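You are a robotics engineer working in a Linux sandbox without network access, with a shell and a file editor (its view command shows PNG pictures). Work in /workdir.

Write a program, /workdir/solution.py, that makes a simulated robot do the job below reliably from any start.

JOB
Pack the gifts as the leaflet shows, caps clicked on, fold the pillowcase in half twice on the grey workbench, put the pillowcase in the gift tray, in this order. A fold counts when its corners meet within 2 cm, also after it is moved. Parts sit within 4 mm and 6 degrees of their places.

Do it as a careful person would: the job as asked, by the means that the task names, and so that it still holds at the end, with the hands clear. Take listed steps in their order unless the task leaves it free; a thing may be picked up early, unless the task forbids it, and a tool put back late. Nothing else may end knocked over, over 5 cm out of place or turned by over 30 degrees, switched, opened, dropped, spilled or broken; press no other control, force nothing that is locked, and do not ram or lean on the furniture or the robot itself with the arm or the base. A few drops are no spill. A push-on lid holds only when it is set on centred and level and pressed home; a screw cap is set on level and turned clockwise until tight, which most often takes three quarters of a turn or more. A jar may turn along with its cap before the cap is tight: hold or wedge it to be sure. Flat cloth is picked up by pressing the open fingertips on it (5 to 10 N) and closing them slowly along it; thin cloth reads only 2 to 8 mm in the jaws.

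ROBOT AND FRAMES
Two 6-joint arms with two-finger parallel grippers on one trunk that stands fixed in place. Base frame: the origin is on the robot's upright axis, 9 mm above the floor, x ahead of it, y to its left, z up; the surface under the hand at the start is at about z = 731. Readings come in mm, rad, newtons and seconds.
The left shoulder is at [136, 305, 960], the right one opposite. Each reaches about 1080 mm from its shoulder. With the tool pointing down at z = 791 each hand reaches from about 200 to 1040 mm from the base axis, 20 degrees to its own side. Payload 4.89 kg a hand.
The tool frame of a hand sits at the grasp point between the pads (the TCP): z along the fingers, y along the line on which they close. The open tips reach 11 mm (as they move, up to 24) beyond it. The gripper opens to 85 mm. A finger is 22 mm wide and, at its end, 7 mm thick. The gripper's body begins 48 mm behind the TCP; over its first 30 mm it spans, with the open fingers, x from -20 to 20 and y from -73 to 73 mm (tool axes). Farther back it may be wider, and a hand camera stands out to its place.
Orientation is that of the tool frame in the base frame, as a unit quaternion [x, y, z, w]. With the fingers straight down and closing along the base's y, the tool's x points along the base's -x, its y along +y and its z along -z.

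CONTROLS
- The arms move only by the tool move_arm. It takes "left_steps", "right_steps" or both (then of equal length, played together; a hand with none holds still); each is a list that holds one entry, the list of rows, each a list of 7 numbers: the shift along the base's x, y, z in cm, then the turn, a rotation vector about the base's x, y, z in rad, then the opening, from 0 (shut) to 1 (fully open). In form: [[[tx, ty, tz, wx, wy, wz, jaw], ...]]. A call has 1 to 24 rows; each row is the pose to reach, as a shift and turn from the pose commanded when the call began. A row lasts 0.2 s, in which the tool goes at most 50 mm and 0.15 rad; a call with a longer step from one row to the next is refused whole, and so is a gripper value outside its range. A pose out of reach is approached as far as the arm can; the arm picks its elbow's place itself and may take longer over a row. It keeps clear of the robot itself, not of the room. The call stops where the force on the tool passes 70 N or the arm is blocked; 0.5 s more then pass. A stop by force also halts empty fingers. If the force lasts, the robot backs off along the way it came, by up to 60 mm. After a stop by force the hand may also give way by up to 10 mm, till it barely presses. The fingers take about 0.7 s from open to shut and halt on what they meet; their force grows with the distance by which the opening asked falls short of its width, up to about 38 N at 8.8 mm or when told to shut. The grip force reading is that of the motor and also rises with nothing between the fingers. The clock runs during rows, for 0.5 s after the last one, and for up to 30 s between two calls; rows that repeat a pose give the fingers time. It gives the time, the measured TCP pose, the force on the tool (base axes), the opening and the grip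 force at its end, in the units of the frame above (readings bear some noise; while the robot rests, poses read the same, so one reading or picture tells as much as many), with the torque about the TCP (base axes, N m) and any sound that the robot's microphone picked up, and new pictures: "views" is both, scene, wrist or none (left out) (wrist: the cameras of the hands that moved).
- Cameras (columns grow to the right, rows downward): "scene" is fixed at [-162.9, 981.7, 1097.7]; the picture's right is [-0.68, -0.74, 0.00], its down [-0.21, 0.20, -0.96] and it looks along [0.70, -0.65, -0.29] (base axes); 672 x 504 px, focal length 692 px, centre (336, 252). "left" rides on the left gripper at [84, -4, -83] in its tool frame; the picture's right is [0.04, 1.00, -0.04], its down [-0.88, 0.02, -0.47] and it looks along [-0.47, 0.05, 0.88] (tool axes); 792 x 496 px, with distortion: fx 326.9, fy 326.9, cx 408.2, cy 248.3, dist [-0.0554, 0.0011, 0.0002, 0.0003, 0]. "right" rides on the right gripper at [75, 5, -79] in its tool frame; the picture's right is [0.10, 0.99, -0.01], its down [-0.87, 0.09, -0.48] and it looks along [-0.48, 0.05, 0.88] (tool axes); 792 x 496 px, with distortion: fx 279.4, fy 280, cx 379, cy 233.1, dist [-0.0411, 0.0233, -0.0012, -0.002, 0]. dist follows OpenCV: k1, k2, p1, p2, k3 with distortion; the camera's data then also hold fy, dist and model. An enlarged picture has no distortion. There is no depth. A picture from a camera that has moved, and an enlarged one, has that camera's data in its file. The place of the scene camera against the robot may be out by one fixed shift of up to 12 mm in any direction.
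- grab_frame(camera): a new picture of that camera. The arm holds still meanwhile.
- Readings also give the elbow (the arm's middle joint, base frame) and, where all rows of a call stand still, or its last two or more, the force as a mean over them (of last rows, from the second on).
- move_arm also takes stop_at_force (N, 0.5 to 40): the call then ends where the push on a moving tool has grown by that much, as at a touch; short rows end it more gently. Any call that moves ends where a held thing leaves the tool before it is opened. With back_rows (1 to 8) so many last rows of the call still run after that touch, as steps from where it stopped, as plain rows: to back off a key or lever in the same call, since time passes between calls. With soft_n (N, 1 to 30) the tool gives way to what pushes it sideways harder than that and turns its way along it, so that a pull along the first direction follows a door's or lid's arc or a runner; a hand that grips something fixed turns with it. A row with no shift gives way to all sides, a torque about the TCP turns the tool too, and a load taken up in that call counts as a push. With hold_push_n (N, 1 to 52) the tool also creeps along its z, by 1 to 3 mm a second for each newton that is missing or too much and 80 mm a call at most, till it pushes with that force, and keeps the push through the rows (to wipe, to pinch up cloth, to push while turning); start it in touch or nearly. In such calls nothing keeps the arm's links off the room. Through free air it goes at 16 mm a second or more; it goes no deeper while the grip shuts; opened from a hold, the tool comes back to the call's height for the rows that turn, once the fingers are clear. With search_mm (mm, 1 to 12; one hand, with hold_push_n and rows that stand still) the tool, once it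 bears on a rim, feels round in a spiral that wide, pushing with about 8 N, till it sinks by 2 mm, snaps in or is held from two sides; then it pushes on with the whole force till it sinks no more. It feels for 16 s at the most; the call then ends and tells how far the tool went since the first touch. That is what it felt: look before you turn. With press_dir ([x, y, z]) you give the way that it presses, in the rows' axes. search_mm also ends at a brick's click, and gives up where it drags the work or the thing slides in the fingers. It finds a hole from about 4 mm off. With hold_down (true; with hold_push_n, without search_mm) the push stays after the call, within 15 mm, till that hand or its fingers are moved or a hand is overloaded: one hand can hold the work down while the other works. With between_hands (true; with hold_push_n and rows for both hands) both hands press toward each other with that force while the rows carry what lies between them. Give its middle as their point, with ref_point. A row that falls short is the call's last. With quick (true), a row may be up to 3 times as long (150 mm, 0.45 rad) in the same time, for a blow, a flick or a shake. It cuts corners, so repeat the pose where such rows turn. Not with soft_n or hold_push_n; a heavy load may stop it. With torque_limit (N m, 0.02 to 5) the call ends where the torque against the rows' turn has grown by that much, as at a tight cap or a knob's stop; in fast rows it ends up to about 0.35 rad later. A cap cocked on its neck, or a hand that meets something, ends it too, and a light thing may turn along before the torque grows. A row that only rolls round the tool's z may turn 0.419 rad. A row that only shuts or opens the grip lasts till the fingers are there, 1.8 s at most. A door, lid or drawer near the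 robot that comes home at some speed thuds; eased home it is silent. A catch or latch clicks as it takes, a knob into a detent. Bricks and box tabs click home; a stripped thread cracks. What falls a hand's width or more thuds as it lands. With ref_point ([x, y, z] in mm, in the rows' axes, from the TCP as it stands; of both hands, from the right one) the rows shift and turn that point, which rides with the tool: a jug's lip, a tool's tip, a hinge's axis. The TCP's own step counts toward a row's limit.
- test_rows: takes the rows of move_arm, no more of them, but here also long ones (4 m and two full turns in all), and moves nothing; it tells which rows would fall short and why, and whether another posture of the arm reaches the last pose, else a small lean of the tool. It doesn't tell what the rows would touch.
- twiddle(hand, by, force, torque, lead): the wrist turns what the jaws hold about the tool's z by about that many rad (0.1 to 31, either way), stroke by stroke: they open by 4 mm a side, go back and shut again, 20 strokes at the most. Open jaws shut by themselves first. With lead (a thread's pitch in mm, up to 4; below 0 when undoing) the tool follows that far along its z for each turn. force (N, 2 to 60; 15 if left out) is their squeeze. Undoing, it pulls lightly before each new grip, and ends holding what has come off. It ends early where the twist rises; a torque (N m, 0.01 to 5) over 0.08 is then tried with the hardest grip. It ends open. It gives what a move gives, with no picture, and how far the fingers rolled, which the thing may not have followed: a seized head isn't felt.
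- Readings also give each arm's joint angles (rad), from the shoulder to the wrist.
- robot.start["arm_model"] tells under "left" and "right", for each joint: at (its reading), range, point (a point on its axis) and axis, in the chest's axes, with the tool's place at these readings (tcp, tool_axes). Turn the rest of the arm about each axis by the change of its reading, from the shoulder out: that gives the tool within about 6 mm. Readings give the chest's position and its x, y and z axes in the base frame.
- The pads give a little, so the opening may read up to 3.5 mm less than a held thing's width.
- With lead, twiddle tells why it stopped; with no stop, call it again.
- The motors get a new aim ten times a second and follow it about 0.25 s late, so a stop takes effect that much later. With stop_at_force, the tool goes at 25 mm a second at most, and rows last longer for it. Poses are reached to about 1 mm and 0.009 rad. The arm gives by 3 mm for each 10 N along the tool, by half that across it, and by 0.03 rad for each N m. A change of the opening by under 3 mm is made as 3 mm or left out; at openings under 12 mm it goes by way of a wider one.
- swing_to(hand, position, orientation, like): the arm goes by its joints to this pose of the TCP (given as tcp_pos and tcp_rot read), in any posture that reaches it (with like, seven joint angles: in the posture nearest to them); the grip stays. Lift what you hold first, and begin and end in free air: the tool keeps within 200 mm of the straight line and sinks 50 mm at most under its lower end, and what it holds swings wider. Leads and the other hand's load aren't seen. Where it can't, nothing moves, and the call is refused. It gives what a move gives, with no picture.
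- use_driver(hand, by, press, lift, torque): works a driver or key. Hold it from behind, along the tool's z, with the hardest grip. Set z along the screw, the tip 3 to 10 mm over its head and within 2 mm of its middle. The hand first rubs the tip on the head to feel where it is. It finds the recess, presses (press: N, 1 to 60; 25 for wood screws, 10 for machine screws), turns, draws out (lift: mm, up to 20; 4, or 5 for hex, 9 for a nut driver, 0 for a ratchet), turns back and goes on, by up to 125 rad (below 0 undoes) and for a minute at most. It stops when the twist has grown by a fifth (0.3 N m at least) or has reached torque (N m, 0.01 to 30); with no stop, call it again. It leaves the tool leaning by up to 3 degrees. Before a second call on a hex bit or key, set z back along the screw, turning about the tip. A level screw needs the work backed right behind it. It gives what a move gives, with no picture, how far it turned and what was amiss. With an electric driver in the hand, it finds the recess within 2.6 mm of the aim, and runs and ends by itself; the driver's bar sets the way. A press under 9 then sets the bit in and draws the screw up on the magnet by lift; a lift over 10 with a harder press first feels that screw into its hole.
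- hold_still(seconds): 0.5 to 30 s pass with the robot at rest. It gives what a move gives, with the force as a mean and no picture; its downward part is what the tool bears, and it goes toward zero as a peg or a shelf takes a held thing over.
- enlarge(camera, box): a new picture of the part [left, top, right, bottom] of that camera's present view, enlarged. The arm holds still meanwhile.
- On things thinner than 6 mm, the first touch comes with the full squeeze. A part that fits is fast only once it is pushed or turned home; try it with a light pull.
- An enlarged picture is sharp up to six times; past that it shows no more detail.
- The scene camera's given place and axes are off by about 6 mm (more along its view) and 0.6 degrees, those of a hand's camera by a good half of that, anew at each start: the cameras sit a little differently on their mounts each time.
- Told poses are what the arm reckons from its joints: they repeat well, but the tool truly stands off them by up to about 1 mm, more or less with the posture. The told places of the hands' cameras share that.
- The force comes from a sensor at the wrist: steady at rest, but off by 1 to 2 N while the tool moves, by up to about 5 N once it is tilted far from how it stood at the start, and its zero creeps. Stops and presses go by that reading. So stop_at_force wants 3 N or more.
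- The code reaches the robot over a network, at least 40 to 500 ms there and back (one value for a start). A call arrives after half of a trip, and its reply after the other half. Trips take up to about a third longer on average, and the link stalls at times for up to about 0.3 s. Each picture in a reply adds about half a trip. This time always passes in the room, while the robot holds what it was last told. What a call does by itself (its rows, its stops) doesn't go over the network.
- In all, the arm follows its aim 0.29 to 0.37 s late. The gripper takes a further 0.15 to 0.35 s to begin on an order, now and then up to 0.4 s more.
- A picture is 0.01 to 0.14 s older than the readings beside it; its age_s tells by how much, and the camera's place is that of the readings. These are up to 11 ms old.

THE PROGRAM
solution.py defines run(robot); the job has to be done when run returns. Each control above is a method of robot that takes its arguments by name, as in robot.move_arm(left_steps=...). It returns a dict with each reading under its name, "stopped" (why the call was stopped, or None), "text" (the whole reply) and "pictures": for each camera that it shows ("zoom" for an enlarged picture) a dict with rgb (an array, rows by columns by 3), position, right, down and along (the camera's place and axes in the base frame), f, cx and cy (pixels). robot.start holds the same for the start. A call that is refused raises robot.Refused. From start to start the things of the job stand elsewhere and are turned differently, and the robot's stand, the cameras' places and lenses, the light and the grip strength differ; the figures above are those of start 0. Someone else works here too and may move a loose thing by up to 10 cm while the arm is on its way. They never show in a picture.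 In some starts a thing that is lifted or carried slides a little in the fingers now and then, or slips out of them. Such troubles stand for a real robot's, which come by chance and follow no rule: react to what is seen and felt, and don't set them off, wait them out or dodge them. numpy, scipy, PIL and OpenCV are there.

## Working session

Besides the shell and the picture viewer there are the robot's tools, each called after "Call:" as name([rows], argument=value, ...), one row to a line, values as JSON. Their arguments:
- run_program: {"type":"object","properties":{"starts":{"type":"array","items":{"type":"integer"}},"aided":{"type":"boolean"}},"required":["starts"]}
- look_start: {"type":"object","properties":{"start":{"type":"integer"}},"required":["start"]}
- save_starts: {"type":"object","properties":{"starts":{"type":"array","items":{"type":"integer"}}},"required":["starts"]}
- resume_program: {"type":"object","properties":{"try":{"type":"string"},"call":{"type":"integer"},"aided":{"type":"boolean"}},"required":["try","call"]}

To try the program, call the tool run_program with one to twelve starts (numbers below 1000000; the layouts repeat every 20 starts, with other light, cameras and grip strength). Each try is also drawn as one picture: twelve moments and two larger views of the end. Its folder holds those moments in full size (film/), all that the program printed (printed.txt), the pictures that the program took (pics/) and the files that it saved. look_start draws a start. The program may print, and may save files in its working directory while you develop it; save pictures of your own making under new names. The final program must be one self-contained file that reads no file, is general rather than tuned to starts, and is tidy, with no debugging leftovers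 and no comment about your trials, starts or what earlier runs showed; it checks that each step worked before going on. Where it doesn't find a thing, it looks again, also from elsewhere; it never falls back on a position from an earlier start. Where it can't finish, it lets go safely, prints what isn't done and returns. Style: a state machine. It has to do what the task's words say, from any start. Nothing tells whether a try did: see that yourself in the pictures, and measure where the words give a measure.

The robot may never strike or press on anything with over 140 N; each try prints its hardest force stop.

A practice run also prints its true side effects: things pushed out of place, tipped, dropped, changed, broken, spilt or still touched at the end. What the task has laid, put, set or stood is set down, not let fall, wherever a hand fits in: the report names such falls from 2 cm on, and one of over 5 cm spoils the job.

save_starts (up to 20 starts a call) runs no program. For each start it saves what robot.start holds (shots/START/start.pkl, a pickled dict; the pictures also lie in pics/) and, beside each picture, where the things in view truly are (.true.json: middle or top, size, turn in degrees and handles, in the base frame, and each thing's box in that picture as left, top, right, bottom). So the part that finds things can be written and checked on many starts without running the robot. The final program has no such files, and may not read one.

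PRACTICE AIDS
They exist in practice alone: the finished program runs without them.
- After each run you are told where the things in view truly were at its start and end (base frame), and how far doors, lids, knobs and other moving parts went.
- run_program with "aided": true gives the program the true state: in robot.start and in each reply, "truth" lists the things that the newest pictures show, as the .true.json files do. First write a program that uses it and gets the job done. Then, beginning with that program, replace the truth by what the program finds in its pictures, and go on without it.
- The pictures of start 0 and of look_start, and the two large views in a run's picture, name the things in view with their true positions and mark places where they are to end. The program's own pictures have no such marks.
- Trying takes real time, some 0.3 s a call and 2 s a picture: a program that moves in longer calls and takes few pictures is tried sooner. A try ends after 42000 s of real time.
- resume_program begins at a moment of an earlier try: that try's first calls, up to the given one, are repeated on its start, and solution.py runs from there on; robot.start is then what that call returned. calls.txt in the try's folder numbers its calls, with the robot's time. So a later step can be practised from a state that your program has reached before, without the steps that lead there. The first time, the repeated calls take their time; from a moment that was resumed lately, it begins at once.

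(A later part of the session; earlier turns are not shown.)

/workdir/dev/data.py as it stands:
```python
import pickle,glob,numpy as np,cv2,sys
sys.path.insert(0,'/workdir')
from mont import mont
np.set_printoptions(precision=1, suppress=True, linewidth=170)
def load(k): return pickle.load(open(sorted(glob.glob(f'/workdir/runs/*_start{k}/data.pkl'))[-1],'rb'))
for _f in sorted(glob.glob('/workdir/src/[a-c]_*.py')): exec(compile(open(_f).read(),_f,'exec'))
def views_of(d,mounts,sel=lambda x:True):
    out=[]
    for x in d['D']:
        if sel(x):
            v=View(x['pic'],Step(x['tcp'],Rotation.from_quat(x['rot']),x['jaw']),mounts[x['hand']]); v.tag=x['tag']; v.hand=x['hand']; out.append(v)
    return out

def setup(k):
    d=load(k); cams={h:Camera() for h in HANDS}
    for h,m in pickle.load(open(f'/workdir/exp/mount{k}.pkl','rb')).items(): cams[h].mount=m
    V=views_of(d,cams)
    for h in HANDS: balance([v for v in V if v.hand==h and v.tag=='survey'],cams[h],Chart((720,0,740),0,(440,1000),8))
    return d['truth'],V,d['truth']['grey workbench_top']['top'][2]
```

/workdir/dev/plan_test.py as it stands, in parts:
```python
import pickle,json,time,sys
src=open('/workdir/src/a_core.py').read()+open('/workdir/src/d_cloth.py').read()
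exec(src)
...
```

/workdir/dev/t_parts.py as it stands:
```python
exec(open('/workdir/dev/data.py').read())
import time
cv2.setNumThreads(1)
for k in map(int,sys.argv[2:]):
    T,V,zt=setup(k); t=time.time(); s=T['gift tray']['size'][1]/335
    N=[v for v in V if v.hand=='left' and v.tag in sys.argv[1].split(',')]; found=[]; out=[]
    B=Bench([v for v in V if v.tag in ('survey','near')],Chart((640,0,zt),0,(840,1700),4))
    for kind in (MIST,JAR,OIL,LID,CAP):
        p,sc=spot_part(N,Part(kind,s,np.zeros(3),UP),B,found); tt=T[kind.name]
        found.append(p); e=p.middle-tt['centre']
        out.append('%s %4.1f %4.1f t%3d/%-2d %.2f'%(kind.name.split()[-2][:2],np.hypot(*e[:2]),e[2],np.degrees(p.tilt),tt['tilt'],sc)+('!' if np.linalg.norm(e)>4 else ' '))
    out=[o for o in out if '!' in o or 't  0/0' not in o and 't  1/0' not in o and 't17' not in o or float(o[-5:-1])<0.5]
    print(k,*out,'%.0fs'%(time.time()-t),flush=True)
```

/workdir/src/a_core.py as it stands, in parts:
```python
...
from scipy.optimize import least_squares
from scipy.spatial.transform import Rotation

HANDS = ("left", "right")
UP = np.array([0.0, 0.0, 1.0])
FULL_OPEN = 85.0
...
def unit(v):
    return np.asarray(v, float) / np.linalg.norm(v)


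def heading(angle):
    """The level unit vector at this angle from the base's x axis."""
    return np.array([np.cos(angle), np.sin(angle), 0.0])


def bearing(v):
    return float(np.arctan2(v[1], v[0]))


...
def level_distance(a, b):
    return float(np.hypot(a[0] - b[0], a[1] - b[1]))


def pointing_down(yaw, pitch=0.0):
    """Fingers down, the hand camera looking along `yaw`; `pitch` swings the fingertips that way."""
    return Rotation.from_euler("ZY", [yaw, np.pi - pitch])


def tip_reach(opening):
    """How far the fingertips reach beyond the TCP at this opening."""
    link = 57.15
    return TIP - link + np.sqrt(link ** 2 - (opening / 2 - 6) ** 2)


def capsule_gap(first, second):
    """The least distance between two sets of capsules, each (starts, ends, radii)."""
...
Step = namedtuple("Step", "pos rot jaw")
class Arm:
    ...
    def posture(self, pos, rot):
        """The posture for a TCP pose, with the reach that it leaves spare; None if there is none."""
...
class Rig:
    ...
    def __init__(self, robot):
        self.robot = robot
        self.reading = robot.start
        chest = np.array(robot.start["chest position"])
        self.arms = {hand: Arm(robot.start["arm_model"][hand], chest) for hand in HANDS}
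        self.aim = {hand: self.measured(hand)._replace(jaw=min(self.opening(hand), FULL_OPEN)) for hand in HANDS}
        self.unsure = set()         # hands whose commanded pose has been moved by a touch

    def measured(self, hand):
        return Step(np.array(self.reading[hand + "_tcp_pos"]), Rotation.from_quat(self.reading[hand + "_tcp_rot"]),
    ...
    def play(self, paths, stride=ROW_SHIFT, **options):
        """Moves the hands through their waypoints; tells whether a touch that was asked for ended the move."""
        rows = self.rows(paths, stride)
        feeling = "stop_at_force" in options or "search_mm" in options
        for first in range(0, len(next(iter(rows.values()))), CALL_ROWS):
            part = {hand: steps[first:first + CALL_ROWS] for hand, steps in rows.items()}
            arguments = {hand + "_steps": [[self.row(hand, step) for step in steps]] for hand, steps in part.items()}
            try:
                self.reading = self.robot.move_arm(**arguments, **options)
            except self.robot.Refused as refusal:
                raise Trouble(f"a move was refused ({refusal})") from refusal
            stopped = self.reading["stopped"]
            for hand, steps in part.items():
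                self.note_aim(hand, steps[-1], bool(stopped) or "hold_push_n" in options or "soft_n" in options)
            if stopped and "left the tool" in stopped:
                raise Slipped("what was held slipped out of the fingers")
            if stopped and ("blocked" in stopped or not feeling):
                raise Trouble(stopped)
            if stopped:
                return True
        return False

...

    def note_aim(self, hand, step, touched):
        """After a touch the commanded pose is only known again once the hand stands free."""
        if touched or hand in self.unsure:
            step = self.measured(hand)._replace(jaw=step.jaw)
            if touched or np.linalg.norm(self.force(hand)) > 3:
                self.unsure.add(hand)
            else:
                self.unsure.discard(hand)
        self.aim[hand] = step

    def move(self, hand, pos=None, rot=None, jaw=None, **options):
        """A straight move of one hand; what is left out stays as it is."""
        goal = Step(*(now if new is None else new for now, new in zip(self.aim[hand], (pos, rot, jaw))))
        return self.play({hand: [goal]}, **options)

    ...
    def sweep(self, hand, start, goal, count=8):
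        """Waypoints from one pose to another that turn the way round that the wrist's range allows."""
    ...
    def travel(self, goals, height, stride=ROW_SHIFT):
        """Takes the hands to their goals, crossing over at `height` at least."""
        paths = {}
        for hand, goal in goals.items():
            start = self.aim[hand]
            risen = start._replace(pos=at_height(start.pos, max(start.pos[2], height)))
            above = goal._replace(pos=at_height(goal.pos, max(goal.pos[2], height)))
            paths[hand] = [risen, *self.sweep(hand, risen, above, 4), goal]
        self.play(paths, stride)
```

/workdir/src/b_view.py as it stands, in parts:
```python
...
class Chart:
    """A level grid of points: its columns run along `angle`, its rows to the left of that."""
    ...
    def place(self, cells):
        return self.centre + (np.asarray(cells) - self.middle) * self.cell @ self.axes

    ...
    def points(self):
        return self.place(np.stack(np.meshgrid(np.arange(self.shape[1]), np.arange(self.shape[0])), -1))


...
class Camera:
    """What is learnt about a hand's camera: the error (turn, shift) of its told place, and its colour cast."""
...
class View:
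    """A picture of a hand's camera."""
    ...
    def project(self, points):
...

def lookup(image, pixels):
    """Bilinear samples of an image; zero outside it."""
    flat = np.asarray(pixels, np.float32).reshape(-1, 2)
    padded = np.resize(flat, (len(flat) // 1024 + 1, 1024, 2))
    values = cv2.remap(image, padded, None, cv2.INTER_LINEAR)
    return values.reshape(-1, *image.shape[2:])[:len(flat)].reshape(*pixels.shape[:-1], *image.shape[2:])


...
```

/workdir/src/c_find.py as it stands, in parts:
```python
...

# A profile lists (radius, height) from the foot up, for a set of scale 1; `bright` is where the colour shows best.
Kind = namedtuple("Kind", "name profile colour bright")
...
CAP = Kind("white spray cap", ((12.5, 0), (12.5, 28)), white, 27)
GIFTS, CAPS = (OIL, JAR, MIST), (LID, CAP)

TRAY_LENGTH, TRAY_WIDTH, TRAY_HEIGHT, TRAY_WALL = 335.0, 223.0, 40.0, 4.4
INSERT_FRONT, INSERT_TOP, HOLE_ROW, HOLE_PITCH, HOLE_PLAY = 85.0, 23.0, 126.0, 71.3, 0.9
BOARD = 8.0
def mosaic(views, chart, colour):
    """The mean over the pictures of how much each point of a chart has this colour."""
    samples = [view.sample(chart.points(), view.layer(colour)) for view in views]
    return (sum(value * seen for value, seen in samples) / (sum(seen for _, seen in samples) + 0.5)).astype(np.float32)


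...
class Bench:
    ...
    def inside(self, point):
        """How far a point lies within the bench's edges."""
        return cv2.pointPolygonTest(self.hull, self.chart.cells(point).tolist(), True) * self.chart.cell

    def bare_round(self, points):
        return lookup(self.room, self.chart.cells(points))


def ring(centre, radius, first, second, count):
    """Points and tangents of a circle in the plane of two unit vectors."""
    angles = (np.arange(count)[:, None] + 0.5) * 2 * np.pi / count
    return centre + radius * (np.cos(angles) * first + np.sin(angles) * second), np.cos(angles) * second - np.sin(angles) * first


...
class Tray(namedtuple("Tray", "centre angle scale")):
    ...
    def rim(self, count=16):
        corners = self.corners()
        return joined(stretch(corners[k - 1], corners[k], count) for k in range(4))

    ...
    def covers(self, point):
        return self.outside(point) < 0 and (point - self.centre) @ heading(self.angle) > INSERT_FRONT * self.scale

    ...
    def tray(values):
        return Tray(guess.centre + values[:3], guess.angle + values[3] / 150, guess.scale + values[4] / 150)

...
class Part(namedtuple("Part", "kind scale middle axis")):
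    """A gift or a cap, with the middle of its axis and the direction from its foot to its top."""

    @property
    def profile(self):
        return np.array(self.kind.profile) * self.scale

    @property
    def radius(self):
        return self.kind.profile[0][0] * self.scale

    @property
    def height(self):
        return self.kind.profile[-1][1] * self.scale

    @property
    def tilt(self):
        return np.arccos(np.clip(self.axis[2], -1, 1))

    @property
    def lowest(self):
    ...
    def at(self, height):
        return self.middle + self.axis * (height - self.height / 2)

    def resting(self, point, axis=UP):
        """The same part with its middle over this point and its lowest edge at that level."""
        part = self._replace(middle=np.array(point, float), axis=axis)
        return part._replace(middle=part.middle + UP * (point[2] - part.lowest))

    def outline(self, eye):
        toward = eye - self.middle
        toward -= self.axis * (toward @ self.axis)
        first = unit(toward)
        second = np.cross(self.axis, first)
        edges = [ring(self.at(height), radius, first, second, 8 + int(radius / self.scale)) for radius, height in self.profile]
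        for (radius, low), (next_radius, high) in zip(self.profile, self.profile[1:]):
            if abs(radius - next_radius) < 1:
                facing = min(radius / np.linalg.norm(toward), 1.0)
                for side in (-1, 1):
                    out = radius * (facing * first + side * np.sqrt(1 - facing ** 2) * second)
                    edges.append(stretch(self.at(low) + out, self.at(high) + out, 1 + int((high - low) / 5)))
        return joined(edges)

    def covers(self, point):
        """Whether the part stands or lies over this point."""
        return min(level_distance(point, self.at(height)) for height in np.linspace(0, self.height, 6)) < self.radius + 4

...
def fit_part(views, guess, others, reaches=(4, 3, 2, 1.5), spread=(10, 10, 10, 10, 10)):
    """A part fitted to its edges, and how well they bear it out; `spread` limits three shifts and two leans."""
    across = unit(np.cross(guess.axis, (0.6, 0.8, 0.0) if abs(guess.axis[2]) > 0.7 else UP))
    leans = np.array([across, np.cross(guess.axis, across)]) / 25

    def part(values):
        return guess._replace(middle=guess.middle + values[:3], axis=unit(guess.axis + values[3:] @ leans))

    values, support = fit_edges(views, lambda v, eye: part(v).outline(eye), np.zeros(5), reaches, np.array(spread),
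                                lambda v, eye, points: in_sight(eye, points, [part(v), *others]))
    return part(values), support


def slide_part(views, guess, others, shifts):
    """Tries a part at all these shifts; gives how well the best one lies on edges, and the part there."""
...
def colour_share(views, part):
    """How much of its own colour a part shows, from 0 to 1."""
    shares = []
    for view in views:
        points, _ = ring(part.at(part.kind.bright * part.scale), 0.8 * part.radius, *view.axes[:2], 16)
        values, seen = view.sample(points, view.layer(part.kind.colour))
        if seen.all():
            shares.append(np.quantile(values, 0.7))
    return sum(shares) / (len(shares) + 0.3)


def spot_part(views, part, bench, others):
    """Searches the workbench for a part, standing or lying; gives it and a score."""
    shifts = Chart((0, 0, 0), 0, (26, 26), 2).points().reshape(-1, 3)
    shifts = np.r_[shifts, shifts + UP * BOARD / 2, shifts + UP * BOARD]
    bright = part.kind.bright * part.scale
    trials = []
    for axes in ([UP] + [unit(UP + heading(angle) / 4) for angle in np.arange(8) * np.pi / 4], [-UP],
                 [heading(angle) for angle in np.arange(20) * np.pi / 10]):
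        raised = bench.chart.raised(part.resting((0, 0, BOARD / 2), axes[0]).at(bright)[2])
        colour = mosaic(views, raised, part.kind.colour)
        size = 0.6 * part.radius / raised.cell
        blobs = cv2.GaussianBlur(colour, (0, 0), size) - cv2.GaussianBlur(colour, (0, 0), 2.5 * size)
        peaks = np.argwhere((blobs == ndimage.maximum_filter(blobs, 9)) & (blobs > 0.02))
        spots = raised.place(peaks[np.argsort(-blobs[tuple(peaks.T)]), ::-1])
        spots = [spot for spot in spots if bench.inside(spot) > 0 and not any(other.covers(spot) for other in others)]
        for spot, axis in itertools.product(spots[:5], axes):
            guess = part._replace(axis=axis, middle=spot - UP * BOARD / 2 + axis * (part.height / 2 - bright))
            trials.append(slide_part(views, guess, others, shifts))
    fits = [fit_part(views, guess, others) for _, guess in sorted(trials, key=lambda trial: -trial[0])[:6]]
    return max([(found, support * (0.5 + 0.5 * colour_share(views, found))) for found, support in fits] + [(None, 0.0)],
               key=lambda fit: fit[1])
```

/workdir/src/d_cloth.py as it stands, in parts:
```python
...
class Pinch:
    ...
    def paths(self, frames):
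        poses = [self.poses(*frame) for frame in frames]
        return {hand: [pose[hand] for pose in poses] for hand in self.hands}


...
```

```bash
cd /workdir && python3 - <<'E'
import re
p='src/a_core.py'; s=open(p).read()
s=s.replace('''        self.unsure = set()         # hands whose commanded pose has been moved by a touch
''','''        self.unsure = set()         # hands whose commanded pose has been moved by a touch
        self.sounds = []
''')
s=s.replace('''            stopped = self.reading["stopped"]
''','''            stopped = self.reading["stopped"]
            self.sounds.append(str(self.reading.get("heard")))
''')
a=s.index('    def note_aim'); b=s.index('    def move(self')
s=s[:a]+'''    def note_aim(self, hand, step, touched):
        """After a touch the commanded pose is only known again once the hand has moved off freely."""
        measured = self.measured(hand)._replace(jaw=step.jaw)
        adrift = touched or hand in self.unsure or np.linalg.norm(measured.pos - step.pos) > 3
        if touched:
            self.unsure.add(hand)
        elif np.linalg.norm(measured.pos - self.aim[hand].pos) > 10:
            self.unsure.discard(hand)
        self.aim[hand] = measured if adrift else step

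'''+s[b:]
s=s.replace('''            paths[hand] = [risen, *self.sweep(hand, risen, above, 4), goal]''','''            paths[hand] = [risen, *self.sweep(hand, risen, above, 4), above, goal, goal]''')
open(p,'w').write(s)

p='src/b_view.py'; s=open(p).read()
s=s.replace('''def lookup(image, pixels):''','''class Eyes:
    """Takes pictures with the hands' cameras."""

    def __init__(self, rig):
        self.rig = rig
        self.cameras = {hand: Camera() for hand in HANDS}
        self.first = {hand: (self.view(hand, rig.robot.start["pictures"][hand]), rig.measured(hand)) for hand in HANDS}

    def view(self, hand, picture):
        return View(picture, self.rig.measured(hand), self.cameras[hand])

    def look(self, hand):
        return self.view(hand, self.rig.robot.grab_frame(camera=hand)["pictures"][hand])

    def closeup(self, hand, point, radius):
        """An enlarged picture of what lies within `radius` of a point."""
        (view, then), now = self.first[hand], self.rig.measured(hand)
        point = then.pos + (then.rot * now.rot.inv()).apply(point - now.pos)
        size = np.array(view.free.shape[::-1]) - 1
        half = np.clip(radius * view.focal[0] / max((point - view.position) @ view.axes[2], 1.0), 40, size[1] / 2) * size / size[1]
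        centre = np.clip(view.project(point), half, size - half)
        box = np.r_[centre - half, centre + half].round().astype(int).tolist()
        return self.view(hand, self.rig.robot.enlarge(camera=hand, box=box)["pictures"]["zoom"])


def viewpoint(point, yaw, pitch, distance):
    """The pose from which a hand's camera sees a point just clear of the fingers."""
    rot = pointing_down(yaw, pitch)
    return Step(point - rot.apply(np.array([80.0, 0.0, -80.0]) + unit([-0.35, 0.0, 1.0]) * distance), rot, FULL_OPEN)


def lookup(image, pixels):''',1)
open(p,'w').write(s)

p='src/c_find.py'; s=open(p).read()
a=s.index('# A profile lists'); b=s.index('GIFTS, CAPS')
s=s[:a]+'''# A profile lists (radius, height) from the foot up, for a set of scale 1.
# `bright` tells at which height the colour shows best, for the part standing and lying.
Kind = namedtuple("Kind", "name profile colour bright")
OIL = Kind("lavender oil bottle", ((15.5, 0), (15.5, 23), (15.5, 46), (15.5, 53), (9.5, 60), (9.5, 80)), brown, (53, 12))
JAR = Kind("sleep balm jar", ((24.5, 0), (24.5, 19), (24.5, 34), (21, 35), (21, 44), (19, 45)), green, (36, 12))
MIST = Kind("pillow mist bottle", ((18.5, 0), (18.5, 25), (18.5, 56), (18.5, 72), (9.5, 83), (9.3, 92), (6.5, 93), (6.5, 104)),
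            purple, (68, 68))
LID = Kind("balm lid", ((24.5, 0), (24.5, 15)), yellow, (13, 8))
CAP = Kind("white spray cap", ((12.5, 0), (12.5, 28)), white, (27, 14))
'''+s[b:]
s=s.replace('''    @property
    def lowest(self):''','''    @property
    def standing(self):
        return self.tilt < np.pi / 4

    @property
    def bright(self):
        return self.at(self.kind.bright[0 if self.standing else 1] * self.scale)

    @property
    def lowest(self):''')
s=s.replace("ring(part.at(part.kind.bright * part.scale), 0.8","ring(part.bright, 0.8")
a=s.index('def spot_part')
s=s[:a]+'''def spot_part(views, part, chart, bench, others):
    """Searches a chart of the workbench for a part, standing or lying; gives it and a score."""
    shifts = Chart((0, 0, 0), 0, (26, 26), 2).points().reshape(-1, 3)
    shifts = np.r_[shifts, shifts + UP * BOARD / 2, shifts + UP * BOARD]
    trials = []
    for axes in ([UP] + [unit(UP + heading(angle) / 4) for angle in np.arange(8) * np.pi / 4], [-UP],
                 [heading(angle) for angle in np.arange(20) * np.pi / 10]):
        raised = chart.raised(part.resting((0, 0, BOARD / 2), axes[0]).bright[2])
        colour = mosaic(views, raised, part.kind.colour)
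        size = 0.6 * part.radius / raised.cell
        blobs = cv2.GaussianBlur(colour, (0, 0), size) - cv2.GaussianBlur(colour, (0, 0), 2.5 * size)
        peaks = np.argwhere((blobs == ndimage.maximum_filter(blobs, 9)) & (blobs > 0.02))
        spots = raised.place(peaks[np.argsort(-blobs[tuple(peaks.T)]), ::-1])
        spots = [spot for spot in spots if bench.inside(spot) > 0 and not any(other.covers(spot) for other in others)]
        for spot, axis in itertools.product(spots[:5], axes):
            guess = part._replace(axis=axis)
            trials.append(slide_part(views, guess._replace(middle=guess.middle + spot - UP * BOARD / 2 - guess.bright), others, shifts))
    fits = [fit_part(views, guess, others) for _, guess in sorted(trials, key=lambda trial: -trial[0])[:6]]
    return max([(found, support * (0.5 + 0.5 * colour_share(views, found))) for found, support in fits] + [(None, 0.0)],
               key=lambda fit: fit[1])
'''
open(p,'w').write(s)
p='dev/t_parts.py'; s=open(p).read()
s=s.replace("UP),B,found)","UP),B.chart,B,found)")
open(p,'w').write(s)
E
(python3 dev/t_parts.py survey,near $(seq 2000 2009) > /tmp/o1 & python3 dev/t_parts.py survey,near $(seq 2010 2019) > /tmp/o2; wait; cat /tmp/o1 /tmp/o2)
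```

```text
2000 8s
2001 ba  1.1 -7.9 t179/0  0.61! 9s
2002 ba  0.7  0.8 t 12/12 0.60  8s
2003 ba  0.5 -8.4 t179/0  0.61! 9s
2004 10s
2005 sp  1.5  2.3 t 89/90 0.69  10s
2006 9s
2007 10s
2008 ba  0.9  1.4 t 14/14 0.53  9s
2009 mi  0.4  0.5 t  0/0  0.45  oi  1.1  0.6 t 90/90 0.50  8s
2010 ba  0.2  0.3 t 18/17 0.60  10s
2011 ba  1.0 -6.9 t179/0  0.55! 8s
2012 8s
2013 ba  1.9 -0.5 t  9/10 0.86  9s
2014 ba  0.2  1.3 t 11/13 0.59  10s
2015 8s
2016 ba  1.4  7.2 t178/0  0.41! oi  0.7  0.9 t 91/90 0.58  ba 69.4 -9.2 t 17/0  0.20! sp  1.0 -0.1 t 88/90 0.57  11s
2017 mi  0.6  0.5 t 90/90 0.62  ba  0.8 -8.2 t179/0  0.69! 11s
2018 10s
2019 mi  0.5  1.0 t 89/90 0.57  ba  0.3  1.7 t 11/12 0.59  ba  0.3 -0.5 t 10/11 0.81  10s
```

```bash
cd /workdir && cat dev/t_cal.py; cat dev/h_p2.py 2>/dev/null | head -5; grep -h "heard" runs/028*/log.txt | head -5 | cut -c1-260; grep -h -A12 "PART white" runs/028_start2000/log.txt | head -0; grep -h -B2 -A4 "^foot" runs/028_start2060/log.txt | tail -32 | cut -c1-220
```

```text
exec(open('/workdir/dev/data.py').read())
import time
M={}
for k in map(int,sys.argv[1:]):
    d=load(k); zt=d['truth']['grey workbench_top']['top'][2]; res=[]
    for tags in (('survey','start'),('survey','near','tray','start')):
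        m={h:np.zeros(6) for h in HANDS}; t=time.time()
        V=views_of(d,m,lambda x:x['tag'] in tags)
        P=calibrate(V,list(m.values()),Chart((620,0,740),0,(1000,1700),1.3))
        z=P[:,2]-zt; h,_=np.histogram(z,np.arange(-6.5,12))
        print(k,len(P),'%.0fs'%(time.time()-t),*[np.r_[m[h_][:3]*1000,m[h_][3:]] for h_ in HANDS],h)
    pickle.dump(m,open(f'/workdir/exp/mount{k}.pkl','wb'))

def run(robot):
    spy=Spy(robot); rig=Rig(spy); T=spy.truth; n='sleep balm jar'
    rig.travel({'right':Step(np.array([460,-400,1050.]),pointing_down(0),85)},0); spy.grab_frame(camera='left')
    zt=T['grey workbench_top']['top'][2]
  [114] t=209.4 real=187 {'hold_push_n': 48} r:[876.2, -138.5, 773.6] F[-7.6, -0.7, 38.1] T[-0.06, 0.46, 0.06] o48.4 g26.2  {'heard': 'snap'}
foot 17.600000000000023 ['time_s: 209.4', 'heard: snap']
  [114] t=220.6 real=191 {'hold_push_n': 48} r:[876.4, -138.1, 789.9] F[-7.2, -2.8, 45.0] T[-0.08, 0.34, -0.04] o48.9 g39.6  {'heard': 'snap'}
foot 33.89999999999998 ['time_s: 220.6', 'heard: snap']
  [58] t=107.6 real=95  r:[875.0, -137.9, 844.8] F[-0.3, 0.9, -0.3] T[-0.15, -0.02, -0.04] o57.2 g0.0  
TR end [ 0.6 -0.5 26. ] 0 [ 4. 49.]
PART pillow mist bottle
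--
  [82] t=151.5 real=132  r:[857.6, -68.2, 822.4] F[-0.1, 0.7, -0.3] T[-0.12, 0.0, -0.01] o35.2 g26.4  
  [84] t=155.6 real=137 {'stop_at_force': 5} r:[858.1, -68.7, 796.2] F[0.1, 0.2, 0.0] T[-0.06, -0.01, -0.02] o35.2 g25.9 row 15 (right hand): the force on the tool changed by as much as was asked; the 
foot 1.2000000000000455
  [85] t=157.9 real=140 {'hold_push_n': 5} r:[858.1, -68.6, 796.2] F[-0.7, -0.3, 5.1] T[-0.03, 0.11, -0.02] o35.2 g26.3  
foot 1.2000000000000455 ['time_s: 157.9']
  [86] t=159.6 real=142  r:[858.1, -68.6, 796.2] F[0.1, 0.3, -0.2] T[-0.05, 0.01, -0.01] o45.2 g0.1  
  [87] t=160.8 real=143  r:[857.9, -68.4, 863.2] F[0.2, 1.1, -0.5] T[-0.14, 0.06, -0.04] o45.2 g0.0  
TR end [-0.2  0.4 56. ] 0 [  4. 108.]
PART balm lid
--
  [111] t=204.5 real=180  r:[875.4, -138.8, 808.3] F[-0.4, 0.9, -0.1] T[-0.15, -0.06, -0.02] o48.8 g26.4  
  [113] t=207.1 real=184 {'stop_at_force': 5} r:[875.3, -139.0, 794.7] F[0.0, 0.9, 0.4] T[-0.13, 0.01, -0.02] o48.8 g26.6 row 9 (right hand): the force on the tool changed by as much as was asked; the  
foot 38.700000000000045
  [114] t=209.4 real=187 {'hold_push_n': 48} r:[876.2, -138.5, 773.6] F[-7.6, -0.7, 38.1] T[-0.06, 0.46, 0.06] o48.4 g26.2  {'heard': 'snap'}
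foot 17.600000000000023 ['time_s: 209.4', 'heard: snap']
  [115] t=211.5 real=190  r:[877.0, -138.8, 773.9] F[-1.3, 0.2, -1.1] T[-0.09, 0.06, -0.04] o57.2 g0.1  
  [116] t=212.6 real=191  r:[875.5, -138.5, 821.7] F[-0.2, 0.7, -0.5] T[-0.11, -0.02, -0.03] o57.6 g0.0  
TR end [ 3.6  0.5 48. ] 0 [40. 56.]
PART white spray cap
--
  [140] t=255.4 real=229  r:[857.8, -69.2, 861.3] F[-1.4, 0.9, 11.1] T[-0.16, -0.11, -0.04] o24.8 g26.0  
  [142] t=256.8 real=231 {'stop_at_force': 5} r:[857.5, -69.0, 861.3] F[0.1, 0.7, 2.1] T[-0.16, 0.03, -0.03] o24.8 g25.9 row 3 (right hand): the force on the tool changed by as much as was asked; the  
foot 98.29999999999995
  [143] t=259.2 real=235 {'hold_push_n': 48} r:[859.8, -68.2, 836.4] F[3.6, 3.1, 24.7] T[-0.15, -0.19, -0.02] o24.4 g24.8  
foot 73.39999999999998 ['time_s: 259.2']
  [144] t=261.4 real=237  r:[861.0, -67.9, 836.7] F[0.2, 0.3, 0.4] T[-0.07, 0.03, -0.04] o33.5 g0.0  
  [145] t=262.5 real=238  r:[855.9, -69.3, 889.5] F[-0.2, 1.1, 0.0] T[-0.18, -0.04, -0.04] o33.5 g0.1  
TR end [  3.8   1.4 101. ] 0 [ 87. 115.]
```

```bash
cd /workdir && git -C /workdir status >/dev/null 2>&1 || (git init -q . && printf 'runs/\nshots/\nv/\nexp/\nstart*/\n__pycache__\n' > .gitignore); mv src/d_cloth.py src/e_cloth.py; cat > src/d_grip.py <<'E'


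# ---------------------------------------------------------------- planning grips

# The fingers lie at `slant` to the part's axis, and their tips pass its point at `height` by `reach`.
Grip = namedtuple("Grip", "slant height reach")
Hold = namedtuple("Hold", "score pose")
Transfer = namedtuple("Transfer", "score hand take put target")
ROOMY = 14.0                    # more clearance than this is no better


def hand_boxes(opening):
    """Boxes (low corner, high corner) round one half of the hand and its camera, in the tool frame."""
    inner, tip = opening / 2, tip_reach(opening)
    return np.array([((-11, inner, tip - 38), (11, inner + 8, tip)),
                     ((-15, inner, tip - 60), (15, inner + 24, tip - 32)),
                     ((-20, -10, -78), (20, max(inner + 31, 64), -48)),
                     ((-42, -10, -290), (42, 45, -72)),
                     ((30, -10, -125), (112, 35, -56))])


class Surroundings:
    """What a hand has to keep clear of, as a cloud of points."""

    def __init__(self, bench, tray, parts):
        self.level = tray.centre[2]
        insert = [tray.point(along, left, INSERT_TOP - 6) for along in range(90, 165, 12) for left in range(-108, 109, 12)]
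        leaflet = [tray.point(TRAY_LENGTH / 2 + 45 + up / 3, left, up) for up in range(0, 300, 30) for left in range(-250, 640, 30)]
        self.low = np.concatenate([tray.rim(36)[0], insert, bench.board[::3] - UP * 6, *(part.surface() for part in parts)])
        self.points = np.r_[self.low, leaflet]

    def clearance(self, pose):
        points = self.points[np.linalg.norm(self.points - pose.pos, axis=1) < 330]
        local = pose.rot.inv().apply(np.r_[points, [pose.pos - UP * 330]] - pose.pos)
        local[:, 1] = abs(local[:, 1])
        boxes = hand_boxes(pose.jaw)
        out = np.maximum(boxes[:, :1] - local, local - boxes[:, 1:])
        gap = np.min(np.linalg.norm(np.maximum(out, 0), axis=-1) + np.minimum(out.max(-1), 0))
        x, y, z = pose.rot.inv().apply(-UP)
        lowest = pose.pos[2] - (boxes * (x, abs(y), z)).max(1).sum(1).max()
        return min(gap, lowest - self.level + 8)

    def wrist_clearance(self, posture):
        starts, ends, radii = (column[2:5] for column in posture.links)
        points = self.points[::3]
        lowest = np.min(np.minimum(starts[:, 2], ends[:, 2]) - radii)
        return min(capsule_gap((starts, ends, radii), (points, points, 0.0)), lowest - self.level)

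    def highest_between(self, start, end, width=110.0):
        """The height of the tallest thing near the way from one place to another."""
        way, offsets = (end - start)[:2], (self.low - start)[:, :2]
        share = np.clip(offsets @ way / max(way @ way, 1.0), 0, 1)
        near = np.linalg.norm(offsets - share[:, None] * way, axis=1) < width
        return self.low[near, 2].max(initial=self.level + BOARD)


def grip_poses(part, grip, jaw):
    """The poses from which a hand can hold a part with this grip."""
    across = unit(np.cross(part.axis, UP)) if np.sin(part.tilt) > 0.01 else heading(0)
    for spin in np.linspace(0, 2 * np.pi, 24 if abs(part.axis[2]) > 0.7 else 2, endpoint=False):
        y = Rotation.from_rotvec(part.axis * spin).apply(across)
        z = Rotation.from_rotvec(y * grip.slant).apply(-part.axis)
        if z[2] < -0.4:
            yield Step(part.at(grip.height) + z * (grip.reach - tip_reach(2 * part.radius)),
                       Rotation.from_matrix(np.c_[np.cross(y, z), y, z]), jaw)


def grip_from_above(part, sunk=0.0):
    """A grip along the axis, as deep as the palm allows; the tips stay clear of a hole that is `sunk` deep."""
    return Grip(0.0, max(part.height - 62, sunk + 4), 0.0)


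def grip_aslant(part, slant):
    """A grip whose tips stay off the bench both with the part lying and with it on end."""
    height, cos, sin = 0.42 * part.height, abs(np.cos(slant)), abs(np.sin(slant))
    lying, on_end = (part.radius - 2.5 - 11 * cos) / sin, (height - 2.5 - 11 * sin) / cos if cos > 0.1 else np.inf
    return Grip(slant, height, min(12.0, lying, on_end))


class Planner:
    """Chooses hands, grips and places for the gifts and caps."""

    def __init__(self, rig, bench, tray, parts):
        self.rig, self.bench = rig, bench
        self.around = Surroundings(bench, tray, parts)

    def rest(self, hand):
        """Where an idle hand waits."""
        return Step(np.array([400.0, 480.0 if hand == "left" else -480.0, self.around.level + 300]), pointing_down(0), FULL_OPEN)

    def reach(self, hand, pose):
        """The margin that the arm has at a pose, with the other hand at rest."""
        margin = self.rig.margin({**{idle: self.rest(idle) for idle in HANDS}, hand: pose})
        return margin if margin < 0 else min(margin, self.around.wrist_clearance(self.rig.arms[hand].posture(*pose[:2])) - 10)

    def hold(self, hand, part, grip, gapes=(22, 12), near=None):
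        """The roomiest way for a hand to take or leave a part, of equals the least turned from `near`; bad ones score below 0."""
        best = Hold(-np.inf, None)
        for gape in gapes:
            for pose in grip_poses(part, grip, 2 * part.radius + gape):
                cost = (pose.rot * (near or self.rig.aim[hand]).rot.inv()).magnitude() / 2 + (gapes[0] - gape) / 5
                if ROOMY - cost > best.score and self.rig.margin({hand: pose._replace(pos=pose.pos + UP * 130)}) > 8:
                    score = min(self.around.clearance(pose), ROOMY) - cost
                    if score > best.score:
                        best = max(best, Hold(min(score, self.reach(hand, pose) / 2), pose), key=lambda hold: hold.score)
        return best

    def transfer(self, part, grips, targets, gapes=(22, 12)):
        """The best way to bring a part to one of the targets, each of which comes with a score of its own."""
        best = Transfer(-np.inf, None, None, None, None)
        for hand, grip in itertools.product(HANDS, grips):
            take = self.hold(hand, part, grip)
            for merit, target in targets:
                if min(take.score, merit) > best.score:
                    put = self.hold(hand, target, grip, gapes, take.pose)
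                    if min(take.score, merit, put.score) > best.score:
                        best = Transfer(min(take.score, merit, put.score), hand, take.pose, put.pose, target)
        return best

    def bare_spots(self, room, count):
        """Bare places of the bench, some way apart; the roomier and the nearer to both arms, the earlier."""
        points = self.bench.chart.points()[::2, ::2].reshape(-1, 3)
        bare = self.bench.bare_round(points)
        points, bare = points[bare > room], bare[bare > room]
        points[:, 2] = self.around.level
        bare = np.minimum(bare, cKDTree(self.around.points[:, :2]).query(points[:, :2])[0])
        far = np.array([np.linalg.norm((points - arm.base)[:, :2], axis=1) for arm in self.rig.arms.values()])
        merit = np.minimum(bare - room, 25) - np.maximum(far - 780, 0).sum(0) / 5 - np.maximum(far.min(0) - 700, 0) / 3
        spots = []
        for point in points[bare > room][np.argsort(-merit[bare > room])]:
            if all(level_distance(point, spot) > 70 for spot in spots):
                spots.append(point)
            if len(spots) == count:
                break
        return spots

    def seating(self, part, seat):
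        """Straight from where the part stands to its seat."""
        sunk = (INSERT_TOP - TRAY_WALL) * part.scale if part.kind in GIFTS else 0.0
        return self.transfer(part, [grip_from_above(part, sunk)], [(ROOMY, seat)], (8,))

    def raising(self, part, targets):
        """Takes a lying part aslant and stands it up."""
        return self.transfer(part, [grip_aslant(part, slant) for slant in np.radians([45, -45, 35, -35, 55, -55])], targets)

    def next_move(self, part, seat):
        """The transfer that brings a part to its seat, or else a stage nearer to it."""
        if part.tilt < 0.1 and (direct := self.seating(part, seat)).score > 0:
            return direct
        stands = [part.resting(spot) for spot in self.bare_spots(part.radius + 8, 8)]
        stands = [(max(self.seating(stand, seat).score, 0 if part.standing else 3), stand) for stand in stands]
        if part.standing:
            return self.transfer(part, [grip_from_above(part)], stands)
        if (raising := self.raising(part, stands)).score > 2:
            return raising
        beds = [part.resting(spot, heading(angle)) for spot in self.bare_spots(part.height / 2 + 12, 6)
                for angle in np.arange(8) * np.pi / 4]
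        slants = np.radians([90, -90] if part.tilt < 0.75 * np.pi else [135, -135, 145, -145])
        return self.transfer(part, [grip_aslant(part, slant) for slant in slants],
                             [(self.raising(bed, stands).score, bed) for bed in beds])

    def lookouts(self, hand, point, turns, distance=300.0):
        """Poses from which a hand sees a point from these sides, counted from the way its arm reaches out."""
        for turn in turns:
            yaw = bearing(point - self.rig.arms[hand].base) + turn
            poses = (viewpoint(point, yaw - turn * less, pitch, distance) for less, pitch in ((0, 0.3), (0.3, 0.3), (0.5, 0.5), (0.7, 0.7)))
            yield from itertools.islice((pose for pose in poses if self.reach(hand, pose) > 10 and self.around.clearance(pose) > 25), 1)
E
python3 - <<'E'
p='/workdir/src/a_core.py'; s=open(p).read()
s=s.replace("from scipy.spatial.transform","from scipy.spatial import cKDTree\nfrom scipy.spatial.transform")
open(p,'w').write(s)
p='/workdir/src/c_find.py'; s=open(p).read()
s=s.replace('''    def outline(self, eye):
        toward''','''    def moved(self, start, end):
        """The same part, carried along by a hand from one pose to another."""
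        turn = end.rot * start.rot.inv()
        return self._replace(middle=end.pos + turn.apply(self.middle - start.pos), axis=turn.apply(self.axis))

    def across(self):
        first = unit(np.cross(self.axis, (0.6, 0.8, 0.0) if abs(self.axis[2]) > 0.7 else UP))
        return np.array([first, np.cross(self.axis, first)])

    def surface(self):
        heights = np.r_[self.profile[:, 1], np.arange(8, self.height, 12)]
        return np.concatenate([ring(self.at(height), radius, *self.across(), 14)[0]
                               for height, radius in zip(heights, np.interp(heights, *self.profile.T[::-1]))])

    def outline(self, eye):
        toward''')
s=s.replace('''    across = unit(np.cross(guess.axis, (0.6, 0.8, 0.0) if abs(guess.axis[2]) > 0.7 else UP))
    leans = np.array([across, np.cross(guess.axis, across)]) / 25
''','''    leans = guess.across() / 25
''')
open(p,'w').write(s)
E
python3 --version
```

```text
Python 3.13.15bash: git: command not found
```

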